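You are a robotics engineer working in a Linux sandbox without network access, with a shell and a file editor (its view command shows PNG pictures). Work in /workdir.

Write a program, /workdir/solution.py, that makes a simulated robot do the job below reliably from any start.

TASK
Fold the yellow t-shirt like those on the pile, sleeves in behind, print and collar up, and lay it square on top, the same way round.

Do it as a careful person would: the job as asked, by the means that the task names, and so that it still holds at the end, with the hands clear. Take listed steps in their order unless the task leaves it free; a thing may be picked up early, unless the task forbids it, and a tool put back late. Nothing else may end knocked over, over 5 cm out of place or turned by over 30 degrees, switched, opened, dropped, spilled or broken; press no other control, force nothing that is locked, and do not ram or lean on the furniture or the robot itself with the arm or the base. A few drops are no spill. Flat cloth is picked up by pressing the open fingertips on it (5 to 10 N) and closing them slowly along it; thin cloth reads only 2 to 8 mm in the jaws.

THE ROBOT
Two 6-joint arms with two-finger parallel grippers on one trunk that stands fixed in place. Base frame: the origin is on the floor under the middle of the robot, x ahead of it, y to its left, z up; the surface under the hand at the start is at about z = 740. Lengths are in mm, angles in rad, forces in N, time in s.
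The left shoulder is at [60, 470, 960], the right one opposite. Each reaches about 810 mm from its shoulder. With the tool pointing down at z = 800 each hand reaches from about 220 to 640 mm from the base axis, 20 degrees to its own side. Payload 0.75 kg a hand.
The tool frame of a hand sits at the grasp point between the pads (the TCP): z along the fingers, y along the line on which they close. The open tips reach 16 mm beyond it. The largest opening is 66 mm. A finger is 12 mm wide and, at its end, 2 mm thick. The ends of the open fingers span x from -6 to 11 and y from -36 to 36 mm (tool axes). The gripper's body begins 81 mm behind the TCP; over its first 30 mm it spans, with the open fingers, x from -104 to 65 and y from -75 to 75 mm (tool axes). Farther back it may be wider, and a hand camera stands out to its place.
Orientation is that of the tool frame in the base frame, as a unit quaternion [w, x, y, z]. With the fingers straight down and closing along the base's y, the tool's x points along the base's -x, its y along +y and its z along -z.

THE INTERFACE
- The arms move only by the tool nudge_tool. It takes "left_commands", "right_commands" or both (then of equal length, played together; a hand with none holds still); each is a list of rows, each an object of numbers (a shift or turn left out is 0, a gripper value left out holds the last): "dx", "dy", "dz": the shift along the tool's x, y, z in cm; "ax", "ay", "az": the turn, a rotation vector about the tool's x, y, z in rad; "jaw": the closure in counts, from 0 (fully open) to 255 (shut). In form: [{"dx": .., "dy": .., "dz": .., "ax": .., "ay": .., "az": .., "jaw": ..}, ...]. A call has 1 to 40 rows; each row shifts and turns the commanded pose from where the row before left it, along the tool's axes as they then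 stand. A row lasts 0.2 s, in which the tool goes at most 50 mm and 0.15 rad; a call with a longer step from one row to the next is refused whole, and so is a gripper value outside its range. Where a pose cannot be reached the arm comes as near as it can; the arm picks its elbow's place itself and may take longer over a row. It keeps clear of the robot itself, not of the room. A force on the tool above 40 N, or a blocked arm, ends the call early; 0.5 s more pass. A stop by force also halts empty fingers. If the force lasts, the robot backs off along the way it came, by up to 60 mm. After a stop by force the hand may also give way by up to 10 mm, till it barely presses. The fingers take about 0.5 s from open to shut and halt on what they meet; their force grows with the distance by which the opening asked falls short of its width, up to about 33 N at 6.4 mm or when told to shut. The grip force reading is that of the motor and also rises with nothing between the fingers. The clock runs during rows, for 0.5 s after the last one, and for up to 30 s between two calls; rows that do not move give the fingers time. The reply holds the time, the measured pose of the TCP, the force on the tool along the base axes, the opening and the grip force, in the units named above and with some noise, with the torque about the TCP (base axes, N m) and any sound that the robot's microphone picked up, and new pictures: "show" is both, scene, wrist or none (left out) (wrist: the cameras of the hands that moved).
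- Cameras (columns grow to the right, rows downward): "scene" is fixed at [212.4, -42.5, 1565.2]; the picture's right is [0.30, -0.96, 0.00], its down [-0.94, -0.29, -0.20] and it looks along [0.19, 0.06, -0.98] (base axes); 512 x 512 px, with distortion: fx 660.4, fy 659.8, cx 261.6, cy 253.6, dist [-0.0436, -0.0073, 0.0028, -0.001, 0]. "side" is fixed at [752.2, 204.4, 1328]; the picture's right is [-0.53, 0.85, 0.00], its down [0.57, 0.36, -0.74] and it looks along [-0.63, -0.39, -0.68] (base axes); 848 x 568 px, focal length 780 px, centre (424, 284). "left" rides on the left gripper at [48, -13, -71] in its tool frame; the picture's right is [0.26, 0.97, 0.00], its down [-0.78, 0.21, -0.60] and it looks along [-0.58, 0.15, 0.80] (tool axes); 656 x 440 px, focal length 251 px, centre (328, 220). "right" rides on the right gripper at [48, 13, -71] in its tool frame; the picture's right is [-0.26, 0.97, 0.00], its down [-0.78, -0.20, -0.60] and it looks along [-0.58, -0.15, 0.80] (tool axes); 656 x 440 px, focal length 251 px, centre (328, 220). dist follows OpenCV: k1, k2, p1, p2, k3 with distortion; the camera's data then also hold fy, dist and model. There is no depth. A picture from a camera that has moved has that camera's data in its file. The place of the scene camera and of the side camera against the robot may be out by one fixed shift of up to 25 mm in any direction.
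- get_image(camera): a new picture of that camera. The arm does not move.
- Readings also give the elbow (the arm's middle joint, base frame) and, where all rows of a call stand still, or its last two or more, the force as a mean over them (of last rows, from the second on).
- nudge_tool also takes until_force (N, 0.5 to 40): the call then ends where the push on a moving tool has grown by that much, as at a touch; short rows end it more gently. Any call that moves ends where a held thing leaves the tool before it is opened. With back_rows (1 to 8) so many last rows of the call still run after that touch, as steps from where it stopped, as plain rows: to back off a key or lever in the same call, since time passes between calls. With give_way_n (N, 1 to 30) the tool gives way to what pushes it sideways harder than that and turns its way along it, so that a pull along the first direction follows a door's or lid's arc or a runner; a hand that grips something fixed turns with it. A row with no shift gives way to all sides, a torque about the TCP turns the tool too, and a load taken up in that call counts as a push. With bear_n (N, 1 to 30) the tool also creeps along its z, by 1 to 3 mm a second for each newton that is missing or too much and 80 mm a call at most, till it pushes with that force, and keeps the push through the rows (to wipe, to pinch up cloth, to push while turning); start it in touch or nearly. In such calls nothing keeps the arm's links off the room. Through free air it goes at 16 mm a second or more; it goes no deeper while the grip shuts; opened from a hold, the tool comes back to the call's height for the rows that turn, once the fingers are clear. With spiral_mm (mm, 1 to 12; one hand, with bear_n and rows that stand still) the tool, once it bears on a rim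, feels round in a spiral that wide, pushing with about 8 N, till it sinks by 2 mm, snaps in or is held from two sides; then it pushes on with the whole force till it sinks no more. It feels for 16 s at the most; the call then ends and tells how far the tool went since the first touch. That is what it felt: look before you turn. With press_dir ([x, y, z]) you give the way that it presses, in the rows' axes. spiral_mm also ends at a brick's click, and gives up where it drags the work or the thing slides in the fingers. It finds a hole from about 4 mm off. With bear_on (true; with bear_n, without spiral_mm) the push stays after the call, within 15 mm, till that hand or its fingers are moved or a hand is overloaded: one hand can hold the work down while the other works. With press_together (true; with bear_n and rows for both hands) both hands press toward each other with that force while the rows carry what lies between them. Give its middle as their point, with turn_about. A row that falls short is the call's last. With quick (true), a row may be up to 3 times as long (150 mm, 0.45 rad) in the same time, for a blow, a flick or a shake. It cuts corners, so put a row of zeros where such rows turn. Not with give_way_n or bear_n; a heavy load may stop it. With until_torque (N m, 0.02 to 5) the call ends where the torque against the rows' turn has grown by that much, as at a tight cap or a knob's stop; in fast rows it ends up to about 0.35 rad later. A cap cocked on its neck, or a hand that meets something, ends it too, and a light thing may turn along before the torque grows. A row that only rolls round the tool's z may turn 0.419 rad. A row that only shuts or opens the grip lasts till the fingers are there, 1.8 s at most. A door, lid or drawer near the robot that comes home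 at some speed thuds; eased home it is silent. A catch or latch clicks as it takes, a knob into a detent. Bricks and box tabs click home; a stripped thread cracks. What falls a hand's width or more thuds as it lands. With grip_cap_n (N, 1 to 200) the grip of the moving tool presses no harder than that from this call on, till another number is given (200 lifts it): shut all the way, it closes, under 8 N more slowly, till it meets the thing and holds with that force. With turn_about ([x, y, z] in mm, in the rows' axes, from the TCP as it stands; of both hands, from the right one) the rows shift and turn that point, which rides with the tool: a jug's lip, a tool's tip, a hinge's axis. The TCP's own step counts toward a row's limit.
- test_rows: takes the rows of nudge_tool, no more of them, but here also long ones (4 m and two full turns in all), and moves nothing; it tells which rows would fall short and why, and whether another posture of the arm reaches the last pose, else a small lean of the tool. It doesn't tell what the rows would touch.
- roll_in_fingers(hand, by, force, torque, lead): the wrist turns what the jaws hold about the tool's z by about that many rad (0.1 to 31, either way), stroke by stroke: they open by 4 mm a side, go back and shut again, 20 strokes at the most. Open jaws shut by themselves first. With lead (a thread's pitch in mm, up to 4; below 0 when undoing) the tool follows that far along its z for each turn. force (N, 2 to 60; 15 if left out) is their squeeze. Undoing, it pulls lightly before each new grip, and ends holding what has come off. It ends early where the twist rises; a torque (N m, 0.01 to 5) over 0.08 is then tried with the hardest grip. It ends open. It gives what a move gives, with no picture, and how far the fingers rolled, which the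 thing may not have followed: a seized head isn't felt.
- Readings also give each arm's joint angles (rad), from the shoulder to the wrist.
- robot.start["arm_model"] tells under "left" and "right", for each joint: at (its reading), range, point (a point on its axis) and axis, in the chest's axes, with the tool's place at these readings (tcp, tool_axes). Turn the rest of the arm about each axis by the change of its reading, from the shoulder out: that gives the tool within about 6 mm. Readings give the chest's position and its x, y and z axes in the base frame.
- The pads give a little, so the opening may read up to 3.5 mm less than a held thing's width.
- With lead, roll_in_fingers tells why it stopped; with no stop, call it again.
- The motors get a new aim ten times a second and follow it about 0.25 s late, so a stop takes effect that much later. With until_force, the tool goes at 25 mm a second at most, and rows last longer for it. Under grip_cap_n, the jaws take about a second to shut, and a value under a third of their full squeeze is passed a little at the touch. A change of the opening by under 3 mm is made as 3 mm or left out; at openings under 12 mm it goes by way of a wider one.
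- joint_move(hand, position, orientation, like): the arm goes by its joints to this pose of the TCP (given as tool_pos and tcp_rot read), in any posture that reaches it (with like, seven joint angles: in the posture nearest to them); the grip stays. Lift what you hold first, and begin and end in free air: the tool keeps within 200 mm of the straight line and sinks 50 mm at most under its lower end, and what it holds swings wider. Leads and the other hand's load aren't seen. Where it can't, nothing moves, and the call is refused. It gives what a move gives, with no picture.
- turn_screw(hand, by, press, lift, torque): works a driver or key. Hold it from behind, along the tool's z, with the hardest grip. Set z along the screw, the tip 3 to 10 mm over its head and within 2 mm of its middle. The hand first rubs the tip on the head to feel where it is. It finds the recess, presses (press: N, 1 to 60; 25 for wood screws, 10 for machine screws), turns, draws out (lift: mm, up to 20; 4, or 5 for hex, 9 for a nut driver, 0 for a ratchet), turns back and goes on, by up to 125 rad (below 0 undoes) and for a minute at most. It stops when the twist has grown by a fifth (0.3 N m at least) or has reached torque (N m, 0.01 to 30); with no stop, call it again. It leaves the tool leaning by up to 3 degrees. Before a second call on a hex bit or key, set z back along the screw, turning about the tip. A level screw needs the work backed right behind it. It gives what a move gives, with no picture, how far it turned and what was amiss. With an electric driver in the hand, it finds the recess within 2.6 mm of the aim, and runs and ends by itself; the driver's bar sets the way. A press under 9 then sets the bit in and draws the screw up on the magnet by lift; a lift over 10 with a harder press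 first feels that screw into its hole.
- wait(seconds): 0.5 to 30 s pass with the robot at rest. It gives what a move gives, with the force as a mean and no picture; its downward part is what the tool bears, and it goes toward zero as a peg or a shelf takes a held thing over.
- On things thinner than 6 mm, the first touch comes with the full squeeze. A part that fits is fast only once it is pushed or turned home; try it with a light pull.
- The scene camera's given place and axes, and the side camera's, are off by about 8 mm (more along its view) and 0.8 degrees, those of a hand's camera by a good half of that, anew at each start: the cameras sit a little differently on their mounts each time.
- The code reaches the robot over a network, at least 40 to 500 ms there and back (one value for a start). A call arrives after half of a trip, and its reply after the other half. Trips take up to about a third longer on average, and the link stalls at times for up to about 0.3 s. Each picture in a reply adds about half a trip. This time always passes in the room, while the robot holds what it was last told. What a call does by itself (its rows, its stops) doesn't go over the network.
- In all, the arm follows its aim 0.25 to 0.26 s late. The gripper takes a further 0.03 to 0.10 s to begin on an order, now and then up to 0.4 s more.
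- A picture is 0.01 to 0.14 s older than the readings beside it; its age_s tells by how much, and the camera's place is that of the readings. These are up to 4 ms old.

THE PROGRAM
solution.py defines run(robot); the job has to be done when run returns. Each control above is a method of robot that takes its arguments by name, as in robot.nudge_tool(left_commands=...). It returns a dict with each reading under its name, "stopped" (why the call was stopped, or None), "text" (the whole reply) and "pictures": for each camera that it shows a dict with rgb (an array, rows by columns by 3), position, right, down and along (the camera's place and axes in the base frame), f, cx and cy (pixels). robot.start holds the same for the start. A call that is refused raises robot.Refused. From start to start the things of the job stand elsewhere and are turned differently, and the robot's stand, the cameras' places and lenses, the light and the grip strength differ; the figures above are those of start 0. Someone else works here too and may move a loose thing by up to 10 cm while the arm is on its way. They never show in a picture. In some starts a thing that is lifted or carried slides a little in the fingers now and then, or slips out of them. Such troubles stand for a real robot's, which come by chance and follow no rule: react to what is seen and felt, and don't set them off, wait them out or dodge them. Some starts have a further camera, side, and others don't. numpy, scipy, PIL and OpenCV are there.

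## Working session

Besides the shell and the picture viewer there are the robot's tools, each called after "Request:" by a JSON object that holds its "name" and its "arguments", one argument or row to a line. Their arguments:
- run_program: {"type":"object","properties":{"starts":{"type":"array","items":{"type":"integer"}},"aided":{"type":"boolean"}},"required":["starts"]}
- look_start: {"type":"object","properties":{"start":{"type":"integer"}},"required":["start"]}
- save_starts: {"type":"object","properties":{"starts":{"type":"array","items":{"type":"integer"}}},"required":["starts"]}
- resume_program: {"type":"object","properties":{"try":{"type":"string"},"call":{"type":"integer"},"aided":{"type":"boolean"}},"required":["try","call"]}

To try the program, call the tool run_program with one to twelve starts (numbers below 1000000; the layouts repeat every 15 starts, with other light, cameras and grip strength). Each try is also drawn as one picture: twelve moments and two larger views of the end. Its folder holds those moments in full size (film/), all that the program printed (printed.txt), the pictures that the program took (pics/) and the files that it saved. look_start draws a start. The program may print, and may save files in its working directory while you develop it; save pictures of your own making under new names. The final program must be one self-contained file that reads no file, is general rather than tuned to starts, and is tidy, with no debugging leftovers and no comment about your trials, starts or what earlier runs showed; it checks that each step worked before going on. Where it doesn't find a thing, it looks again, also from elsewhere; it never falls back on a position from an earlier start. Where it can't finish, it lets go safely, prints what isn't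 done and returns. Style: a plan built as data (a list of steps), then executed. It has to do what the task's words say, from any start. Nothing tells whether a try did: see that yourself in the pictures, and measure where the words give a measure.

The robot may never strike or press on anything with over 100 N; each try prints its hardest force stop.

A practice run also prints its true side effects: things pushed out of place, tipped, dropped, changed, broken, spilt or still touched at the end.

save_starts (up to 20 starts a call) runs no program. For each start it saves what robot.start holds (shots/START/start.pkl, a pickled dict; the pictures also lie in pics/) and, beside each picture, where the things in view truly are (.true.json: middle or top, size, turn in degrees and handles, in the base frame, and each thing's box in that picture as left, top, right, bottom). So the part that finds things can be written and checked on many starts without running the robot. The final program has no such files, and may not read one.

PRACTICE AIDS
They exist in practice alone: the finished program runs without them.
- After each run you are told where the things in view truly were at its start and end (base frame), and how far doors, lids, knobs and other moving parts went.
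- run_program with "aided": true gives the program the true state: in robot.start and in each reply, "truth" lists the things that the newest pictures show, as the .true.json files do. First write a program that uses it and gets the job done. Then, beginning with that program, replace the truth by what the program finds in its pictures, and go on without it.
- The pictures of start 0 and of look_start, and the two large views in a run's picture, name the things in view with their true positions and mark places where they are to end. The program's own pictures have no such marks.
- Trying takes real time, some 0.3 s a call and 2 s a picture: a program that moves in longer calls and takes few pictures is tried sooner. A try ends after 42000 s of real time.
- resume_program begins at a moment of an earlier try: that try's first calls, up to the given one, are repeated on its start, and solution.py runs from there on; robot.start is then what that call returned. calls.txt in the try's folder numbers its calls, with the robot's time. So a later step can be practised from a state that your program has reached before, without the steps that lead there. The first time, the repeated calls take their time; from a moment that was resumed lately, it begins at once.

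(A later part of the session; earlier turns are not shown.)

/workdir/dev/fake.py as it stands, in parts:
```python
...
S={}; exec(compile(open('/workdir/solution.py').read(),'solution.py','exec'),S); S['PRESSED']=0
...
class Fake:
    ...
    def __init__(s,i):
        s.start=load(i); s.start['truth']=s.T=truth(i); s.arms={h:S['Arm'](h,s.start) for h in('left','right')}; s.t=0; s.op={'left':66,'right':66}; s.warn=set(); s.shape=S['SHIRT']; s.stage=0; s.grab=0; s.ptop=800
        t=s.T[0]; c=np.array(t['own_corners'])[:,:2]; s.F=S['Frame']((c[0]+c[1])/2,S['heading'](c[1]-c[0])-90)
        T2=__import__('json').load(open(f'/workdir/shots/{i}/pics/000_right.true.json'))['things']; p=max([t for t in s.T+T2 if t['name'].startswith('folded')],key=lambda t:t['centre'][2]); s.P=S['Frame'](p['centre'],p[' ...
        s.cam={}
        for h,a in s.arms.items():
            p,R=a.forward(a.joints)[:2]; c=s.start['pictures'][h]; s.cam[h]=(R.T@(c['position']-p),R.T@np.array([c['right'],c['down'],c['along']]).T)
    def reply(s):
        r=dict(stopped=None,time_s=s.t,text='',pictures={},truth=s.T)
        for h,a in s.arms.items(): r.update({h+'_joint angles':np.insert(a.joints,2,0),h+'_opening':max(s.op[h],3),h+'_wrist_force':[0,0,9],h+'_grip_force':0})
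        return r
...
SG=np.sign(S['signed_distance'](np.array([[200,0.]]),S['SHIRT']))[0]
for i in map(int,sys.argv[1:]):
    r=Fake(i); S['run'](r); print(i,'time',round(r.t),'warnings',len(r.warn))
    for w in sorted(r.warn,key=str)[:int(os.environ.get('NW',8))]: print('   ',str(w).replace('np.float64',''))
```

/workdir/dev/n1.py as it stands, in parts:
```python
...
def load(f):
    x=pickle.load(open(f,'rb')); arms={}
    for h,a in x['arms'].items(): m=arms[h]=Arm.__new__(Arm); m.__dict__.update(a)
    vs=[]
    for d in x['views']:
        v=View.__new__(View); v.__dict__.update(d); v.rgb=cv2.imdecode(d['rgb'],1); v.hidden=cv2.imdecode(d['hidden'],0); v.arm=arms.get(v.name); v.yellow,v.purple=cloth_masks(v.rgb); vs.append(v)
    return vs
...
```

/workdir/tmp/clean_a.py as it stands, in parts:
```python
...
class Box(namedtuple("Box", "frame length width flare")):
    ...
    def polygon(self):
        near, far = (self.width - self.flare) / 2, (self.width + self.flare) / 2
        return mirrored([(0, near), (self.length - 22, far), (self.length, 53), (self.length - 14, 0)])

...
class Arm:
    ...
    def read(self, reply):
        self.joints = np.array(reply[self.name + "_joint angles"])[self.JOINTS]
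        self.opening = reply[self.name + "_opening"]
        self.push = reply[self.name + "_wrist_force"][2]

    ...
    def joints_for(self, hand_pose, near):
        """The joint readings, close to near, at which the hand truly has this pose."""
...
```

```bash
cd /workdir; cat > dev/fakel.py <<'E'
src=open('/workdir/dev/fake.py').read().split("for i in map(int")[0]; exec(src)
for st in S['STS']:
    r=Fake(1); r.stage=3; r.F=S['Frame'](*st['packet'][:2]); r.shape=S['PACKET'].polygon()
    for h in r.arms: r.arms[h].joints=st['arms'][h]['joints']; r.arms[h].offsets=st['arms'][h]['offsets']
    r.arms['left'].joints=r.arms['left'].joints_for(S['REST']['left'],r.arms['left'].joints)
    r.start=r.reply(); r.start['pictures']=load(1)['pictures']; S['JOB'].clear(); S['run'](r); print(st['name'],round(r.t),len(r.warn),[str(w).replace('np.float64','') for w in sorted(r.warn,key=str)[:3]])
E
python3 dev/fakel.py; grep -a "snap\|^\[[0-9]" tmp/fake/log.txt
```

```text
036_406 {'eye': 1, 'snap': 78, 'tilt': 45}Traceback (most recent call last):
  File "/workdir/dev/fakel.py", line 6, in <module>
    r.start=r.reply(); r.start['pictures']=load(1)['pictures']; S['JOB'].clear(); S['run'](r); print(st['name'],round(r.t),len(r.warn),[str(w).replace('np.float64','') for w in sorted(r.warn,key=str)[:3]])
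                                                                                  ~~~~~~~~^^^
  File "solution.py", line 1389, in run
    j.lay_on_pile(); pile,top=j.pile.box,j.pile.top
    ~~~~~~~~~~~~~^^
  File "solution.py", line 1350, in lay
    self.grab({'right':Grip(packet.frame.world((0,-7)),packet.frame.yaw,6,OPEN,10,-90,scoop=24)},CLOTH+6.5,at_corner=False)
    ~~~~~~~~~^^^^^^^^^^^^^^^^^^^^^^^^^^^^^^^^^^^^^^^^^^^^^^^^^^^^^^^^^^^^^^^^^^^^^^^^^^^^^^^^^^^^^^^^^^^^^^^^^^^^^^^^^^^^^^
  File "solution.py", line 948, in grab
    views = self.approach({hand: body.grip_pose(hand, grip, 815) for hand, grip in grips.items()}, clear=815)
  File "solution.py", line 910, in approach
    self.body.travel(goals, **options)
    ~~~~~~~~~~~~~~~~^^^^^^^^^^^^^^^^^^
  File "solution.py", line 632, in travel
    self.move(ways, opening=opening)
    ~~~~~~~~~^^^^^^^^^^^^^^^^^^^^^^^
  File "solution.py", line 585, in move
    self.play({hand: path[1:] for hand, path in paths.items()}, opening, **options)
    ~~~~~~~~~^^^^^^^^^^^^^^^^^^^^^^^^^^^^^^^^^^^^^^^^^^^^^^^^^^^^^^^^^^^^^^^^^^^^^^
  File "solution.py", line 1250, in play
    try: _play(self,paths,openings,**o)
         ~~~~~^^^^^^^^^^^^^^^^^^^^^^^^^
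  File "solution.py", line 562, in play
    reply = self.robot.nudge_tool(**{hand + "_commands": part[0] for hand, part in parts.items()},
                                  **options)
  File "solution.py", line 1242, in f
    s.calls+=1; r=getattr(s.r,k)(**kw)
                  ~~~~~~~~~~~~~~^^^^^^
  File "<string>", line 30, in nudge_tool
KeyError: 'arm_model'
```

```bash
cd /workdir; sed -i "s/r.start=r.reply(); r.start\['pictures'\]=load(1)\['pictures'\];/r.start={**r.start,**{k:v for k,v in r.reply().items() if k!='pictures'}};/" dev/fakel.py; python3 dev/fakel.py; grep -a "snap\|^\[[0-9]" tmp/fake/log.txt
```

```text
036_406 {'eye': 1, 'snap': 78, 'tilt': 45}
Traceback (most recent call last):
  File "/workdir/dev/fakel.py", line 6, in <module>
    r.start={**r.start,**{k:v for k,v in r.reply().items() if k!='pictures'}}; S['JOB'].clear(); S['run'](r); print(st['name'],round(r.t),len(r.warn),[str(w).replace('np.float64','') for w in sorted(r.warn,key=str)[:3]])
                                                                                                 ~~~~~~~~^^^
  File "solution.py", line 1389, in run
    j.lay_on_pile(); pile,top=j.pile.box,j.pile.top
    ~~~~~~~~~~~~~^^
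  File "solution.py", line 1350, in lay
    self.grab({'right':Grip(packet.frame.world((0,-7)),packet.frame.yaw,6,OPEN,10,-90,scoop=24)},CLOTH+6.5,at_corner=False)
    ~~~~~~~~~^^^^^^^^^^^^^^^^^^^^^^^^^^^^^^^^^^^^^^^^^^^^^^^^^^^^^^^^^^^^^^^^^^^^^^^^^^^^^^^^^^^^^^^^^^^^^^^^^^^^^^^^^^^^^^
  File "solution.py", line 948, in grab
    views = self.approach({hand: body.grip_pose(hand, grip, 815) for hand, grip in grips.items()}, clear=815)
  File "solution.py", line 910, in approach
    self.body.travel(goals, **options)
    ~~~~~~~~~~~~~~~~^^^^^^^^^^^^^^^^^^
  File "solution.py", line 638, in travel
    raise Trouble(f"the {astray[0]} hand does not get to its place")
Trouble: the right hand does not get to its place
```

```bash
cd /workdir; sed -i "s/; r.arms\[h\].offsets=st\['arms'\]\[h\]\['offsets'\]/; st['arms'][h]['offsets']=np.zeros(6)/" dev/fakel.py; python3 dev/fakel.py; grep -a "snap\|^\[[0-9]" tmp/fake/log.txt
```

```text
036_406 55 1 ["('right', 'short', 6, ((420.0), (10.0), (750.0), (-90.0), (10.0), (-0.0)))"]
036_408 53 0 []
036_409 53 13 ["('right', 'short', 6, ((430.0), (0.0), (770.0), (-90.0), (10.0), (-0.0)))", "('right', 'short', 6, ((440.0), (-10.0), (850.0), (-80.0), (10.0), (0.0)))", "('right', 'short', 6, ((440.0), (-10.0), (860.0), (-80.0), (10.0), (0.0)))"]
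036_401 55 0 []
036_407 55 6 ["('right', 'joint', ((-0.0), (-0.0), (2.3), (2.9), (0.3), (-4.5)), ((550.0), (-470.0), (1010.0), (90.0), (70.0), (0.0)))", "('right', 'joint', ((-0.0), (-0.0), (2.3), (2.9), (0.4), (-4.5)), ((540.0), (-470.0), (1010.0), (90.0), (70.0), (0.0)))", "('right', 'joint', ((-0.0), (-0.1), (2.2), (2.6), (0.1), (-4.2)), ((540.0), (-470.0), (1010.0), (90.0), (60.0), (0.0)))"]
036_406 {'eye': 1, 'snap': 78, 'tilt': 45}
snap [ 552.  -503.3 1007.1   67.9   72.3  -29.3]
[45, 45, 45, 45, 45, 45, 45, 45, 35, 25, 15, 6, 0, 0, 0, 0, 0, 0, 0, 0, 0]
036_408 {'eye': 1, 'snap': 78, 'tilt': 45}
snap [ 596.4 -344.1 1008.6   83.3   77.5   -9.2]
[45, 45, 45, 45, 45, 45, 45, 45, 36, 26, 16, 6, 0, 0, 0, 0, 0, 0, 0, 0, 0]
036_409 {'eye': 1, 'snap': 78, 'tilt': 45}
snap [ 532.6 -278.1 1003.6   93.7   77.8    5. ]
[45, 45, 45, 45, 45, 45, 45, 45, 35, 25, 15, 5, 0, 0, 0, 0, 0, 0, 0, 0, 0]
036_401 {'eye': 1, 'snap': 78, 'tilt': 45}
snap [ 609.7 -420.6 1009.5   76.7   75.9  -17.9]
[45, 45, 45, 45, 45, 45, 45, 45, 37, 27, 16, 6, 0, 0, 0, 0, 0, 0, 0, 0, 0]
036_407 {'eye': 1, 'snap': 78, 'tilt': 45}
snap [ 548.3 -465.1 1008.3   93.4   77.9    4.6]
[45, 45, 45, 45, 45, 45, 45, 45, 36, 26, 16, 6, 0, 0, 0, 0, 0, 0, 0, 0, 0]
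```

```bash
cd /workdir; ls; ls runs | tail; wc -l src/*.py; cat mk.sh
```

```text
dev
mk.sh
pics
runs
shots
solution.py
src
src_v1
src_v2
start0
tmp
036_start402
036_start403
036_start404
036_start405
036_start406
036_start407
036_start408
036_start409
036_start410
036_start411
  248 src/a_geometry.py
  250 src/b_vision.py
  283 src/c_body.py
  448 src/d_job.py
 1229 total
#!/bin/sh
cd /workdir
if [ $# -eq 0 ]; then cat src/a_geometry.py src/b_vision.py src/c_body.py src/d_job.py > solution.py
else cat src/a_geometry.py src/b_vision.py src/c_body.py src/d_job.py dev/harness.py dev/over.py "$@" > solution.py; fi
```

```bash
cd /workdir; cat src/d_job.py
```

```text
# ---------------------------------------------------------------- folding

FOLD_LINE = 92.0  # the sides are folded in this far from the shirt's middle line
NEAR, FAR = 1, -1  # the shirt's sides, while it lies with its collar to the robot's left
ONE_SIDE_IN = np.minimum(SHIRT, (np.inf, FOLD_LINE + 6))
# What each hand folds of a side: from and to which u, and up to which v it counts as folded in.
PARTS = {"left": (250, 400, FOLD_LINE + 40), "right": (15, 45, FOLD_LINE + 25)}
# How each hand folds its part: how far short of the mirrored place it ends, how high, its twist,
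# and how far it goes toward the hem.
Swing = namedtuple("Swing", "short rise twist drift")
SWINGS = {NEAR: {"left": Swing(63, 6, -65, 0), "right": Swing(13, 6, 0, 10)},
          FAR: {"left": Swing(51, 16, 65, 0), "right": Swing(18, 6, 0, 2)}}
AIM_OFF = (24, 6)  # laying it down draws the shirt back and to the right, so it is aimed off by this much
# Where the laid shirt is held down, and which way it is drawn smooth from there.
TO_FOLD = [(70, 0, 180), (62, 42, 150), (62, -42, -150)]
TO_SIDES = [(145, -18, 90), (145, 18, -90)]
NEAT = 25.0   # by so much the folded shirt's size and edges may differ from the pile's
WHOLE = 0.86  # a print that looks smaller than this share of the one below is creased or covered


def arc(start, reach, rise, twist):
    """The path of an edge that is folded over to the place that lies reach from its start."""
    path, span, across = [], np.linalg.norm(reach), heading(reach)
    for share in np.arange(1, 19) / 18:
        cos, sin = np.cos(np.pi * share), np.sin(np.pi * share)
        height = 0.425 * span * (0.6 * sin + 0.4 * (1 - abs(cos))) + share * rise
        tilt = -share * (start[4:] + 30 * unit(across + twist / 2))
        path.append(start + pose(reach * (1 - cos) / 2, height, twist * (1 - cos) / 2, tilt))
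    return path + path[-1:]


def hem_course(end):
    """How the hem goes to the collar, as (distance along the strip, height). It first draws the
    strip nearer, so that the collar is within reach."""
    back = [(0, 20), (0, 45), (-5, 70), (-20, 95), (-40, 118), (-55, 132), (-67, 140)]
    over = [(-45, 150), (-15, 157), (15, 162), (45, 165)]
    down = [(70 + (end - 70) * np.sin(angle), 22 + 143 * np.cos(angle) * (0.75 + 0.25 * np.cos(angle)))
            for angle in np.linspace(0, np.pi / 2, 11)]
    return back + over + down + down[-1:]


def lifting_course(height):
    """How the folded shirt is peeled off the table by its fold: (along it, across, height, turn, dip)."""
    return [(0, 0, 10, 0, 10), (3, 0, 30, 0, 8), (10, -3, 60, 3, 5), (18, -10, 100, 10, 0),
            (22, -25, 140, 22, 0), (22, -55, 180, 35, 0), (20, -100, 225, 48, 0), (15, -170, height, 65, 0)]


def laying_course(hanging, room):
    """How a hanging shirt is laid on the pile, as (distance short of its place, height). Its end
    is drawn in over the pile's edge; a last push from beyond its place spreads the collar."""
    beyond = min(32, room)
    slope = np.linspace((hanging + 19, hanging - 22), (10 - beyond, 20), 13)
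    return [(hanging + 25, hanging + 25), (hanging + 25, hanging + 5), *slope, (5 - beyond, 17),
            *np.linspace((-beyond, 15), (0, 14), 4), (0, 14)]


class Job:
    """What is known of the shirt and the pile, and what the plan's steps do with them."""

    def __init__(self, robot):
        self.body = Body(robot)
        self.frame = None     # where the shirt lies
        self.outline = SHIRT  # its shape
        self.box = None       # its measures, once both sides are in
        self.map = None       # how it looks, as long as nothing has touched it
        self.pile = None      # the pile as it was without the shirt
        self.laid = None      # and with the shirt on it

    # ---- looking

    def middle(self):
        return self.frame.world(middle_of(self.outline))

    def mapped(self, views):
        found = Map(views, self.middle(), 410)
        if self.pile:
            found.known &= found.xy[..., 1] > self.pile.box.middle()[1] + 145
            found.cloth &= found.known
        return found

    def search(self, outline):
        return self.map.search(outline, self.frame.yaw + np.arange(-32, 33, 4))

    def seen_flat(self, outline):
        """Take the shirt's place from the map, if it shows the shirt's unfolded part."""
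        unfolded = outline[:, 1].max() - 65
        frame, agreeing = self.map.fit(SHIRT, self.search(outline), MIDDLE, lambda uv: uv[:, 1] < unfolded)
        if agreeing < 0.6 or self.map.filled(frame.world(outline)) < 0.8:
            return False
        self.frame = frame
        return True

    def seen_folded(self, size):
        """Take the shirt's place and shape from the map, if it shows it folded to about this size."""
        box = self.map.box(size, self.search(size.polygon()))
        if not box or abs(box.length - size.length) > 35 or abs(box.width - size.width) > 35:
            return False
        self.frame, self.outline, self.box = box.frame, box.polygon(), box
        return True

    def seen_as_it_was(self):
        return self.seen_folded(self.box) if self.box else self.seen_flat(self.outline)

    def observe(self, *shapes):
        """Which of the tests for a shape is the first to find the shirt. Looks from more places if need be."""
        views = []
        for places in (LOOK, LOOK_ROUND):
            if self.map is None or views:
                views += self.body.look(self.middle(), places)
                self.map = self.mapped(views)
            for number, seen in enumerate(shapes):
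                if seen():
                    return number
        raise Trouble("the shirt is not to be seen lying in a shape that can be worked on")

    def lying_out(self, frame, side):
        """The outermost point of each hand's part of a side, where that is not folded in."""
        u, v = (frame.local(self.map.edge()) * (1, side)).T
        points = {}
        for hand, (low, high, limit) in PARTS.items():
            out = np.flatnonzero((u > low) & (u < high) & (v > limit) & (v < 320))
            if len(out) > 8:
                k = out[v[out].argmax()]
                points[hand] = frame.world((u[k], side * v[k]))
        return points

    def approach(self, goals, **options):
        """Go above the cloth and make sure that it has not been moved meanwhile. Gives the views."""
        self.body.travel(goals, **options)
        views = {name: self.body.view(name) for name in [*goals, "scene"]}
        before, self.map = self.map, None
        if before and before.differs(views.values()):
            if before.differs(self.body.look(self.middle())):
                raise Trouble("the shirt has been moved")
            self.body.travel(goals, **options)
        return views

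    def survey_pile(self, places):
        """The pile, looked for at one place after the other, or None."""
        for place in places:
            views = self.body.look(np.array(place), LOOK_AHEAD, ["right"])
            patch = Map(views, place, 300, TABLE + 60).print_patch()
            pile = patch and pile_in(views + self.body.look(patch.middle, LOOK_HIGH, ["right"]), patch.middle)
            if pile:
                return pile
        return None

    # ---- handling

    def aimed(self, grip, view, top, at_corner):
        """The grip, put right by how the cloth's edge lies in a close view. Away from a corner the
        view tells nothing about the place along the edge."""
        spot, inward = self.frame.local(grip.edge), unit(grip.inward)
        close, agreeing = Map([view], grip.edge, 170, top, step=1.0).fit(
            self.outline, self.frame, spot, lambda uv: np.linalg.norm(uv - spot, axis=1) < (100 if at_corner else 60))
        if agreeing < 0.75:
            return grip
        if at_corner:
            return grip._replace(edge=close.world(spot), inward=grip.inward + close.yaw - self.frame.yaw)
        return grip._replace(edge=grip.edge + inward * ((close.world(spot) - grip.edge) @ inward))

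    def grab(self, grips, top, at_corner=True):
        """Pinch the cloth at the grips. A hand that misses it tries again farther in, and then
        goes by the map for its place along the edge."""
        body = self.body
        for _ in range(3):
            views = self.approach({hand: body.grip_pose(hand, grip, 815) for hand, grip in grips.items()}, clear=815)
            body.pinch({hand: self.aimed(grip, views[hand], top, at_corner) for hand, grip in grips.items()}, top)
            grips = {hand: grip._replace(outside=grip.outside - 4)
                     for hand, grip in grips.items() if not body.holds(hand)}
            if not grips:
                return
            at_corner = False
            body.hold(grips, [30])
            body.shift(grips, z=50)
        raise Trouble("the fingers do not get hold of the cloth")

    # ---- the steps, each followed by its check

    def find_shirt(self):
        """Find the flat shirt, and learn from its outline where the hands and cameras truly are."""
        body = self.body
        for place in [(440, 40), (480, 200), (480, -120)]:
            views = body.look(np.array(place))
            frame = Map(views, place, 460, step=4).search(SHIRT, range(-180, 180, 4))
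            views += body.look(frame.world(MIDDLE), LOOK_ROUND)
            frame, agreeing = calibrate(views, body.arms, body.mounts, frame)
            if agreeing > 0.85:
                self.frame = frame
                return

    def shirt_is_found(self):
        return self.frame is not None

    def make_room(self):
        self.body.travel({"left": REST["left"]})

    def pile_is_found(self):
        known = [self.pile.patch.middle] if self.pile else []
        found = self.survey_pile(known + [(400, -400), (420, -600), (560, -300)])
        self.pile = found or self.pile
        return found is not None

    def goal_of(self, place):
        """The frame that a place stands for, kept clear of the pile."""
        (x, y), yaw = place.middle, place.yaw
        half_span = np.abs(Frame.placing(middle_of(self.outline), (0, 0), yaw).world(self.outline)[:, 1]).max()
        return Frame.placing(middle_of(self.outline), (x, max(y, self.pile.box.middle()[1] + half_span + 187)), yaw)

    def stations(self, goal, pivot, spots):
        """The frames that the shirt is slid through. Pulled along the line through the hands
        before and after a wide turn, the unfolded cloth stays flat."""
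        frame = self.frame
        if self.outline is not SHIRT or not 30 < abs(wrap(goal.yaw - frame.yaw)) < 150:
            return [frame, goal]
        line = unit(heading(spots["left"] - spots["right"]))
        legs = np.linalg.solve(np.c_[line @ frame.axes, line @ goal.axes], goal.world(pivot) - frame.world(pivot))
        turning = goal.world(pivot - np.clip(legs[1], -60, 0) * line)
        return [frame, Frame.placing(pivot, turning, frame.yaw), Frame.placing(pivot, turning, goal.yaw), goal]

    def slide_to(self, place):
        """Press on the shirt with both hands and slide it to the place, unless it is there.
        A hand that would be too near the beam presses farther from it."""
        if self.is_at(place):
            return
        goal, pivot = self.goal_of(place), np.array(place.pivot)
        spots = {hand: np.array(spot, float) for hand, spot in place.spots.items()}
        for _ in range(20):
            paths = self.body.sliding_paths(self.stations(goal, pivot, spots), pivot, spots, place.top)
            cramped = [hand for hand, path in paths.items() if path[0][0] < BEAM_FACE + 27 or path[0][4] < -25]
            if not cramped:
                break
            for hand in cramped:
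                spots[hand] += self.frame.axes @ (6, 0)
        self.approach({hand: shifted(path[0], z=45) for hand, path in paths.items()})
        self.body.slide(paths)
        self.frame = goal

    def is_at(self, place):
        self.observe(self.seen_as_it_was)
        goal = self.goal_of(place)
        off = np.linalg.norm(goal.world(middle_of(self.outline)) - self.middle())
        return off < 30 and abs(wrap(goal.yaw - self.frame.yaw)) < 8

    def fold_side(self, side):
        """The left hand takes the cuff and the right hand the hem's corner, and both fold them in."""
        frame, mirror, across = self.frame, np.array([1, side]), self.frame.yaw - 90 * side
        usual = {"left": Grip(frame.world((0.2 * CUFF_LOW + 0.8 * CUFF_HIGH) * mirror),
                              frame.yaw + side * (heading(CUFF_HIGH - CUFF_LOW) - 90), 10, 28, 5, -90),
                 "right": Grip(frame.world((HEM_CORNER + (19, 0)) * mirror), across, 9, 28, 5, 90)}
        edge, grips, swings = self.map.edge(), {}, {}
        for hand, outermost in self.lying_out(frame, side).items():
            grips[hand], swings[hand] = usual[hand], SWINGS[side][hand]
            if np.linalg.norm(edge - usual[hand].edge, axis=1).min() > 25:
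                grips[hand] = usual[hand]._replace(edge=outermost, inward=across)
                swings[hand] = swings[hand]._replace(short=14, twist=0)
        if not grips:
            return
        self.grab(grips, CLOTH)
        paths = {}
        for hand, (short, rise, twist, drift) in swings.items():
            span = 2 * (side * frame.local(grips[hand].edge)[1] - FOLD_LINE) - short
            reach = span * unit(across) - drift * unit(frame.yaw)
            paths[hand] = self.body.arms[hand].eased_path(arc(self.body.actual(hand), reach, rise, twist))
        self.body.carry(paths, early=11)
        self.body.let_go({hand: np.zeros(2) for hand in paths})

    def side_is_in(self, side):
        if side == NEAR:
            self.observe(lambda: self.seen_flat(ONE_SIDE_IN))
            self.outline = SHIRT if self.lying_out(self.frame, side) else ONE_SIDE_IN
            return self.outline is ONE_SIDE_IN
        return self.observe(self.seen_as_strip, self.seen_as_it_was) == 0

    def seen_as_strip(self):
        frame = self.search(STRIP.polygon())
        return not self.lying_out(frame, FAR) and not self.lying_out(frame, NEAR) and self.seen_folded(STRIP)

    def fold_in_half(self):
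        """Both hands take the hem and lay it on the collar."""
        body, strip = self.body, self.box
        u, v = strip.frame.local(self.map.edge()).T
        shoulders = v[(np.abs(u - strip.length + 50) < 25) & (np.abs(v) < strip.width / 2 + 40)]
        collar = strip.frame.world((strip.length - 50, np.percentile(shoulders, [10, 90]).mean()))
        half = max((strip.width - strip.flare) / 2 - 20, 66)
        grips = {hand: Grip(strip.frame.world((0, side * half)), strip.frame.yaw, 10, 37, 8, -90 * side, lean=24)
                 for hand, side in SIDE.items()}
        self.grab(grips, CLOTH + 1.5)
        starts = {hand: body.actual(hand) for hand in HANDS}
        between = np.mean(list(starts.values()), 0)[:2]
        course, paths = Frame(between, heading(collar - between)), {}
        for hand, start in starts.items():
            taut = (SIDE[hand] * (half + 2) - course.local(start)[1]) * course.axes[1]
            path = [shifted(start, distance * unit(course.yaw), height)
                    + min(k / 3, 1) * pose(taut, 0, 0, -8 * unit(course.yaw))
                    for k, (distance, height) in enumerate(hem_course(strip.length - 200))]
            paths[hand] = body.arms[hand].eased_path(path)
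        body.carry({hand: path[:7] for hand, path in paths.items()}, early=3, piece=7)
        body.carry({hand: path[7:] for hand, path in paths.items()})
        body.let_go({hand: 16 * unit(course.yaw) for hand in HANDS})

    def is_in_half(self):
        return self.observe(lambda: self.seen_folded(PACKET), self.seen_as_it_was) == 0

    def pile_below(self, hover):
        """The pile, shifted if its print, seen past the hanging shirt, is not where it was."""
        box, top, patch = self.pile
        for offset in [(0, -35), (60, -35), (0, 40)]:
            self.body.carry({"right": [self.body.arms["right"].eased(shifted(hover, offset, 10))] * 2}, step=18)
            seen = Map([self.body.view("right")], patch.middle, 170, top).print_patch()
            if seen and seen.area > 0.75 * patch.area:
                shift = seen.middle - patch.middle
                if np.linalg.norm(shift) > 25:
                    return Pile(box._replace(frame=Frame(box.frame.origin + shift, box.frame.yaw)), top, seen)
                break
        return self.pile

    def lay_on_pile(self):
        """The right hand lifts the shirt by its fold, turns it round and lays it down print up."""
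        body, arm = self.body, self.body.arms["right"]
        self.observe(self.seen_as_it_was)
        self.make_room()
        packet = self.box
        fold = Grip(packet.frame.world((0, -7)), packet.frame.yaw, 6, OPEN, 10, -90, scoop=24)
        self.grab({"right": fold}, CLOTH + 6.5, at_corner=False)
        start = body.actual("right")
        bite, aside = packet.frame.local(start)
        hanging, held = packet.length - bite, Frame(start, packet.frame.yaw)
        yaw = start[3] + 180 + wrap(self.pile.box.frame.yaw - packet.frame.yaw)

        def eased(hand_pose):
            return arm.eased(hand_pose, (hand_pose[3] + 90, hand_pose[3] - 90))

        def laying_path():
            box, top, _ = self.pile
            u, v = np.add(AIM_OFF, ((box.length - packet.length) / 2 + bite, -aside))
            room = np.linalg.norm(box.frame.world((u, 0)) - arm.shoulder[:2]) - NEAREST
            return [eased(pose(box.frame.world((u + distance - min(room, 0), v)), top + 4 + height, yaw))
                    for distance, height in laying_course(hanging, max(room, 0))], max(room, 0)

        lift = [eased(pose(held.world((u, v)), start[2] + height, start[3] + turned, dip * unit(held.yaw + turned)))
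                for u, v, height, turned, dip in lifting_course(self.pile.top + hanging + 29 - start[2])]
        body.carry({"right": lift[:4]}, step=18)
        body.carry({"right": lift[4:]}, step=20)
        hover = laying_path()[0][0]
        body.carry({"right": [pose((430, min(hover[1], -260)), hover[2], (lift[-1][3] + yaw) / 2)]}, step=18)
        self.pile = self.pile_below(hover)
        path, room = laying_path()
        body.carry({"right": path[:1] * 2}, step=18)
        body.carry({"right": path[1:]}, piece=4, step=25)
        body.let_go({"right": -min(35, room) * unit(self.pile.box.frame.yaw)})

    def is_on_pile(self):
        """Whether the pile has grown by a shirt with its print up."""
        self.laid = self.survey_pile([self.pile.patch.middle])
        if self.laid and self.laid.top > self.pile.top + 9:
            return True
        self.observe(self.seen_as_it_was)
        return False

    def on_pile(self, u, v, height):
        return np.r_[self.pile.box.frame.world((u, v)), self.pile.top + height]

    def print_shown(self):
        return self.laid.patch.area / self.pile.patch.area if self.laid else 0

    def stretch(self, places):
        for u, v, way in places:
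            self.body.stretch("right", self.on_pile(u, v, 20), self.pile.box.frame.yaw + way)

    def smooth(self):
        """Brush back the corners of the fold, in case they stand up, and draw the top flat."""
        for side in (1, -1):
            self.body.brush("right", self.on_pile(95, -25 * side, 52), self.on_pile(15, 100 * side, 42))
        self.stretch(TO_FOLD)

    def uncrease(self):
        """Draw the print out to both sides, unless it shows whole."""
        if self.print_shown() < WHOLE:
            self.stretch(TO_SIDES)
            self.laid = self.survey_pile([self.pile.patch.middle])

    def is_neat(self):
        """Whether the print shows whole, where that below it is, and the edges lie on those of the pile."""
        if self.print_shown() < WHOLE:
            return False
        old, new = self.pile, self.laid
        shift = np.abs(old.box.frame.axes @ (new.box.middle() - old.box.middle()))
        growth = np.abs([new.box.length - old.box.length, new.box.width - old.box.width])
        return max(*(shift + growth / 2), np.linalg.norm(new.patch.middle - old.patch.middle)) < NEAT


# ---------------------------------------------------------------- the plan

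# Where the shirt's middle is slid to and how it is turned there, the spots on it that the hands
# press on, the point that it turns about, and the height of its top.
Place = namedtuple("Place", "middle yaw spots pivot top")
SIDE_ON = Place((510, 100), 90, {"right": (30, -100), "left": (355, 155)}, (210, -45), CLOTH)
NEARER = Place((326, 150), 90, {"right": (50, 60), "left": (400, 55)}, MIDDLE, CLOTH + 3.5)
HEM_FIRST = Place((508, 9), 1, {"right": (40, -50), "left": (365, 65)}, MIDDLE, CLOTH + 5.5)

# Where a step's check fails, the plan is taken up again back steps earlier, till its goes are spent.
Step = namedtuple("Step", "what act check args back goes", defaults=((), 0, 4))
PLAN = [
    Step("find the shirt", Job.find_shirt, Job.shirt_is_found),
    Step("find the pile", Job.make_room, Job.pile_is_found),
    Step("turn the shirt side-on", Job.slide_to, Job.is_at, (SIDE_ON,)),
    Step("fold the near side and sleeve in", Job.fold_side, Job.side_is_in, (NEAR,), back=1),
    Step("draw the shirt nearer", Job.slide_to, Job.is_at, (NEARER,)),
    Step("fold the far side and sleeve in", Job.fold_side, Job.side_is_in, (FAR,), back=1),
    Step("turn the hem to the robot", Job.slide_to, Job.is_at, (HEM_FIRST,)),
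    Step("fold the hem up to the collar", Job.fold_in_half, Job.is_in_half, back=1),
    Step("look at the pile again", Job.make_room, Job.pile_is_found),
    Step("lay the shirt on the pile", Job.lay_on_pile, Job.is_on_pile, back=1),
    Step("smooth it out", Job.smooth, Job.is_on_pile, goes=1),
    Step("leave it neat, with no crease in the print", Job.uncrease, Job.is_neat, goes=2),
]


def attempt(job, step):
    """One go at a step. Its check looks at what has come of it, even if it broke off."""
    try:
        step.act(job, *step.args)
    except Trouble as trouble:
        print(f"Broke off the step '{step.what}': {trouble}.")
        job.map = None
        job.body.free()
    return step.check(job, *step.args)


def run(robot):
    job, index, failures = Job(robot), 0, Counter()
    try:
        while index < len(PLAN):
            if attempt(job, PLAN[index]):
                index += 1
                continue
            failures[index] += 1
            if failures[index] == PLAN[index].goes:
                raise Trouble("the step's check keeps failing")
            index -= PLAN[index].back
    except Exception as trouble:  # whatever it is, the hands still have to let go
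        print(f"Gave up: {trouble}. Not done: " + "; ".join(step.what for step in PLAN[index:]) + ".")
    try:
        job.body.free()
        job.body.travel(REST)
    except Trouble as trouble:
        print(f"The hands are not back at rest: {trouble}.")
```

```bash
cd /workdir; cat src/c_body.py
```

```text
# ---------------------------------------------------------------- moving

# Places from which the left hand's camera looks at something: (x and y from it, z, yaw, tilt).
# Those of the right hand are their mirror images.
LOOK = [(-60, 250, 1040, -90, tilt) for tilt in (0, 17, 34)]
LOOK_ROUND = [(50, 170, 960, -150, 10), (-40, 130, 890, -160, 0), (-30, 130, 930, -60, 12),
              (-50, 130, 900, 40, 8), (-130, 140, 1000, 0, 6), (-130, 140, 1000, 0, 28)]
LOOK_AHEAD = [(-100, 0, 1060, 0, tilt) for tilt in (0, 17, 34)]
LOOK_HIGH = [(0, -120, 1060, 90, 5), (0, -120, 1060, 90, 22), (110, 0, 1020, -150, 10), (50, 60, 1040, -60, 4)]

REST = {hand: pose((330, 330 * SIDE[hand]), 1020, -45 * SIDE[hand]) for hand in HANDS}

# A pinch at an edge: the place on the edge, the way inward, how far outside it the outer finger
# stands, the opening, the dip of the outer finger, about the hand's yaw, its lean toward its
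# shoulder, and how far it goes inward as it closes.
Grip = namedtuple("Grip", "edge inward outside opening dip facing lean scoop", defaults=(0, 0))

PRESSED = 7.0  # how far the aim lies under the surface while a hand bears on it


class Stopped(Trouble):
    """The robot ended a move early."""


class Body:
    """Both arms and the cameras, worked in true poses."""

    def __init__(self, robot):
        self.robot = robot
        self.arms = {hand: Arm(hand, robot.start) for hand in HANDS}
        self.mounts = {name: np.zeros(6) for name in robot.start["pictures"]}

    def actual(self, hand):
        return self.arms[hand].actual()

    def aim(self, hand):
        return self.arms[hand].aim()

    def holds(self, hand):
        """Whether there is cloth between the shut fingers."""
        return self.arms[hand].opening > 1.0

    def rows(self, hand, path, openings):
        """The rows that take a hand's aim along the path, and the joints at their end."""
        arm = self.arms[hand]
        rows, joints = [], arm.command
        for hand_pose, opening in zip(path, openings):
            tcp, tool = arm.forward(joints)[:2]
            joints = arm.joints_for(hand_pose, joints)
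            next_tcp, next_tool = arm.forward(joints)[:2]
            step = np.r_[tool.T @ (next_tcp - tcp) / 10, Rotation.from_matrix(tool.T @ next_tool).as_rotvec()]
            rows.append(dict(zip(("dx", "dy", "dz", "ax", "ay", "az"), step.round(6).tolist())))
            if opening is not None:
                rows[-1]["jaw"] = int(round(255 * (1 - min(opening / OPEN, 1))))
        return rows, joints

    def play(self, paths, openings=None, **options):
        """One row for each pose of the hands' paths, which are equally long."""
        count = len(next(iter(paths.values())))
        openings = openings if isinstance(openings, list) else [openings] * count
        for first in range(0, count, 40):
            parts = {hand: self.rows(hand, path[first:first + 40], openings[first:]) for hand, path in paths.items()}
            try:
                reply = self.robot.nudge_tool(**{hand + "_commands": part[0] for hand, part in parts.items()},
                                              **options)
            except self.robot.Refused as refusal:
                raise Trouble(f"a move was refused ({refusal})") from None
            for arm in self.arms.values():
                arm.read(reply)
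            for hand, (_, joints) in parts.items():
                arm = self.arms[hand]
                arm.command = arm.joints if reply["stopped"] else joints
                if "bear_n" in options and not reply["stopped"]:
                    arm.sink_aim(arm.actual()[2] - PRESSED)
            if reply["stopped"]:
                raise Stopped(reply["stopped"])

    def move(self, ways, step=42, opening=None, **options):
        """Take the hands' aims together through their lists of poses, at most step a row."""
        paths = {hand: [self.aim(hand)] for hand in ways}
        for leg in zip(*ways.values()):
            spans = [goal - path[-1] for goal, path in zip(leg, paths.values())]
            rows = max(max(np.linalg.norm(span[:3]) / step, (abs(span[3]) + np.linalg.norm(span[4:])) / 7.5)
                       for span in spans)
            for goal, path in zip(leg, paths.values()):
                path.extend(np.linspace(path[-1], goal, int(rows) + 2)[1:])
        self.play({hand: path[1:] for hand, path in paths.items()}, opening, **options)

    def follow(self, ways, piece=6, step=42, **options):
        """Like move, but piece by piece, each time making up for how far the hands trail."""
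        count = len(next(iter(ways.values())))
        cuts = sorted({0, *range(count - 1, 0, -piece), count})
        for first, last in zip(cuts, cuts[1:]):
            pieces = {}
            for hand, way in ways.items():
                lag = np.clip(self.aim(hand) - self.actual(hand), -25, 25)
                pieces[hand] = [shifted(goal, lag[:2], lag[2]) for goal in way[first:last]]
                if "bear_n" in options:
                    for goal in pieces[hand]:
                        goal[2] = self.aim(hand)[2]
            self.move(pieces, step, **options)

    def shift(self, hands, step=20, opening=None, **change):
        self.move({hand: [shifted(self.aim(hand), **change)] for hand in hands}, step, opening)

    def hold(self, hands, openings, **options):
        """Stand still for as many rows as there are openings."""
        self.play({hand: [self.aim(hand)] * len(openings) for hand in hands}, openings, **options)

    def settle(self, goals, opening=None):
        """Bring the hands truly to their goals. The joints stick, so each comes from the same
        side every time, and what is left over is then made up for."""
        wanted = {hand: self.arms[hand].joints_for(goal, self.arms[hand].joints) for hand, goal in goals.items()}
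        commands = dict(wanted)
        for _ in range(4):
            ways = {}
            for hand, command in commands.items():
                arm = self.arms[hand]
                rising = np.sign(arm.joints_for(shifted(goals[hand], z=10), wanted[hand]) - wanted[hand] + 1e-4)
                ways[hand] = [arm.pose_at(command + np.radians(back) * rising) for back in (1.3, 1.3, 0, 0)]
            self.move(ways, opening=opening)
            commands = {hand: command + wanted[hand] - self.arms[hand].joints for hand, command in commands.items()
                        if np.abs(goals[hand] - self.actual(hand)).max() > 1.8}
            if not commands:
                return

    def travel(self, goals, opening=OPEN, clear=850):
        """Go to the goals through free air, no lower than clear on the way."""
        for _ in range(2):
            ways = {}
            for hand, goal in goals.items():
                arm, here = self.arms[hand], self.aim(hand)
                ways[hand] = [arm.eased(shifted(end, z=max(clear - end[2], 0))) for end in (here, goal)] + [goal] * 2
            self.move(ways, opening=opening)
            astray = [hand for hand in goals if np.linalg.norm((goals[hand] - self.actual(hand))[:3]) > 20]
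            if not astray:
                return
            for hand in astray:
                self.arms[hand].command = self.arms[hand].joints
        raise Trouble(f"the {astray[0]} hand does not get to its place")

    def view(self, name):
        picture = self.robot.get_image(camera=name)["pictures"][name]
        return View(name, picture, self.arms, self.mounts[name])

    def look(self, centre, places=LOOK, hands=HANDS):
        """Views of a place from the hands' cameras; with both hands, from the fixed ones too."""
        views = []
        for dx, dy, z, yaw, tilt in places:
            goals = {}
            for hand in hands:
                arm, side = self.arms[hand], SIDE[hand]
                xy = np.maximum(centre + np.array([dx, side * dy]), (270, -np.inf))
                goals[hand] = arm.eased(pose(xy, z, arm.yaw_near(xy, side * yaw, 360), tilt * unit(side * yaw)))
            self.travel(goals)
            fixed = [name for name in self.mounts if name not in HANDS and hands == HANDS and not views]
            views += [self.view(name) for name in list(hands) + fixed]
        return views

    def press(self, goals, opening, force):
        """From above the goals, which lie on a surface: come down on them and bear on it."""
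        if any(np.linalg.norm(goal[4:]) > 38 for goal in goals.values()):
            raise Trouble("a hand has no room to press on the cloth where it lies")
        self.settle({hand: shifted(goal, z=14) for hand, goal in goals.items()}, opening)
        self.shift(goals, z=-11, step=6)
        bearing = set()
        for _ in range(5):
            self.hold(goals, [opening] * 3, bear_n=force)
            bearing |= {hand for hand in goals if self.arms[hand].push > force}
            if len(bearing) == len(goals):
                return
        raise Trouble("the fingers do not come to rest on the cloth")

    def sliding_paths(self, stations, pivot, spots, top):
        """The paths of hands that stay on their spots of a garment as it goes through the stations."""
        frames = [stations[0]]
        for station in stations[1:]:
            start = frames[-1]
            change = np.r_[station.world(pivot) - start.world(pivot), wrap(station.yaw - start.yaw)]
            rows = int(max(np.linalg.norm(change[:2]) / 18, abs(change[2]) / 4.5)) + 1
            frames += [start.moved(pivot, change * (k + 1) / rows) for k in range(rows)]
        between, halfway, paths = np.mean(list(spots.values()), 0), frames[len(frames) // 2], {}
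        for hand, spot in spots.items():
            arm = self.arms[hand]
            yaw = arm.outward(halfway.world(spot)) - (frames[0].yaw + frames[-1].yaw) / 2
            taut = [between + (spot - between) * (1 + 0.005 * min(k, 3)) for k in range(len(frames))]
            paths[hand] = arm.eased_path([pose(f.world(uv), top, yaw + f.yaw) for f, uv in zip(frames, taut)])
        return paths

    def slide(self, paths):
        """From above the paths' starts: press on the cloth and take it along them."""
        self.press({hand: path[0] for hand, path in paths.items()}, 10, 4)
        self.follow({hand: path[1:] + path[-1:] for hand, path in paths.items()}, piece=5, bear_n=4)
        self.shift(paths, z=55, step=15)

    def grip_pose(self, hand, grip, z):
        arm = self.arms[hand]
        xy = grip.edge + unit(grip.inward) * (grip.opening / 2 - grip.outside)
        yaw = grip.facing + wrap(grip.inward + 90 - grip.facing, 180)
        tilt = grip.dip * unit(grip.inward) + grip.lean * unit(yaw)
        return arm.eased(pose(xy, z, yaw, tilt), (yaw, yaw + 180))

    def pinch(self, grips, top):
        """From above the grips: press the open fingertips on the cloth and close them slowly."""
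        opening = max(grip.opening for grip in grips.values())
        self.press({hand: self.grip_pose(hand, grip, top) for hand, grip in grips.items()}, opening, 6)
        for _ in range(3):
            left = max(self.arms[hand].opening for hand in grips)
            openings = list(np.arange(left - 6, 9, -6)) + [0, 0]
            paths = {hand: [shifted(self.aim(hand), unit(grip.inward) * grip.scoop * (left - gap) / opening)
                            for gap in openings] for hand, grip in grips.items()}
            try:
                return self.play(paths, openings, bear_n=6)
            except Stopped:
                continue
        raise Trouble("the fingers do not close on the cloth")

    def carry(self, paths, early=0, **options):
        """Take what the hands hold along the paths. Where one of two loses it in the early rows,
        the other lays it back as it was; later, it carries on alone."""
        starts = {hand: shifted(self.actual(hand), z=6) for hand in paths}
        done, lead = 0, next(iter(paths))
        for _ in range(3):
            try:
                self.follow({hand: path[done:] for hand, path in paths.items()}, **options)
                if any(map(self.holds, paths)):
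                    return
            except Stopped:
                done += int(np.linalg.norm((paths[lead][done:] - self.actual(lead))[:, :3], axis=1).argmin())
            holding = [hand for hand in paths if self.holds(hand)]
            if holding and len(holding) < len(paths) and done < early:
                self.follow({hand: [shifted(row, z=0 if hand in holding else 30)
                                    for row in path[done::-1] + [starts[hand]] * 2] for hand, path in paths.items()})
                self.let_go({hand: np.zeros(2) for hand in holding})
            if not all(map(self.holds, paths)) and (done < early or not holding):
                raise Trouble("the cloth slipped out of the fingers")
        raise Trouble("the hands keep being stopped")

    def let_go(self, sweeps):
        """Open a little, stroke the held edge flat by each hand's sweep, and draw the fingers out."""
        opening = max(self.arms[hand].opening for hand in sweeps)
        stroke = [(0.15, 0), (0.3, 0), (0.65, 1), (1, 3)] if np.any(list(sweeps.values())) else [(0, 0)] * 2
        paths = {hand: [shifted(self.aim(hand), share * sweep, rise) for share, rise in stroke]
                 for hand, sweep in sweeps.items()}
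        self.play(paths, [opening + 9] + [opening + 17] * (len(stroke) - 1))
        away = {hand: 25 * (UP - axes_of(self.aim(hand))[:, 2]) for hand in sweeps}
        self.move({hand: [self.arms[hand].eased(shifted(self.aim(hand), way[:2], way[2]))]
                   for hand, way in away.items()}, step=13)

    def dip(self, hand, goal):
        """Come down gently on the goal, with the fingers a little apart."""
        self.travel({hand: shifted(goal, z=60)}, 20, clear=goal[2] + 60)
        self.follow({hand: [shifted(goal, z=z) for z in (34, 19, 6, 0, 0)]}, piece=3, step=14)

    def brush(self, hand, start, end):
        """Pass the fingertips from one point to the other, as far as the arm has room."""
        arm = self.arms[hand]
        yaw = arm.yaw_near(start, heading(start - end))
        path = [arm.eased(pose(point, point[2], yaw)) for point in np.linspace(start, end, 9)
                if np.linalg.norm(point[:2] - arm.shoulder[:2]) > NEAREST]
        self.dip(hand, path[0])
        self.follow({hand: path[1:]}, piece=4, step=18)
        self.shift([hand], z=60)

    def stretch(self, hand, point, way):
        """Hold the cloth down at the point with one fingertip, and slide the other away from it
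        by opening the jaws. That draws it smooth and does not drag it along."""
        arm, openings = self.arms[hand], [29, 38, 47, 56, OPEN, OPEN]
        yaw, along = arm.yaw_near(point, way + 90), unit(way)
        self.dip(hand, arm.eased(pose(point[:2] + 10 * along, point[2], yaw, 4 * along)))
        self.play({hand: [shifted(self.aim(hand), (gap - 20) / 2 * along, (gap - 20) / 30) for gap in openings]},
                  openings)
        self.shift([hand], z=60)

    def free(self):
        """Whatever the hands are at: bring held cloth down, let go of it and rise."""
        for hand, arm in self.arms.items():
            if self.holds(hand) and arm.opening < 15:
                self.shift([hand], z=min(860 - self.aim(hand)[2], 0))
            self.hold([hand], [max(arm.opening, 25)] * 2)
            self.move({hand: [arm.eased(shifted(self.aim(hand), z=max(900 - self.aim(hand)[2], 0)))]}, step=15)
```

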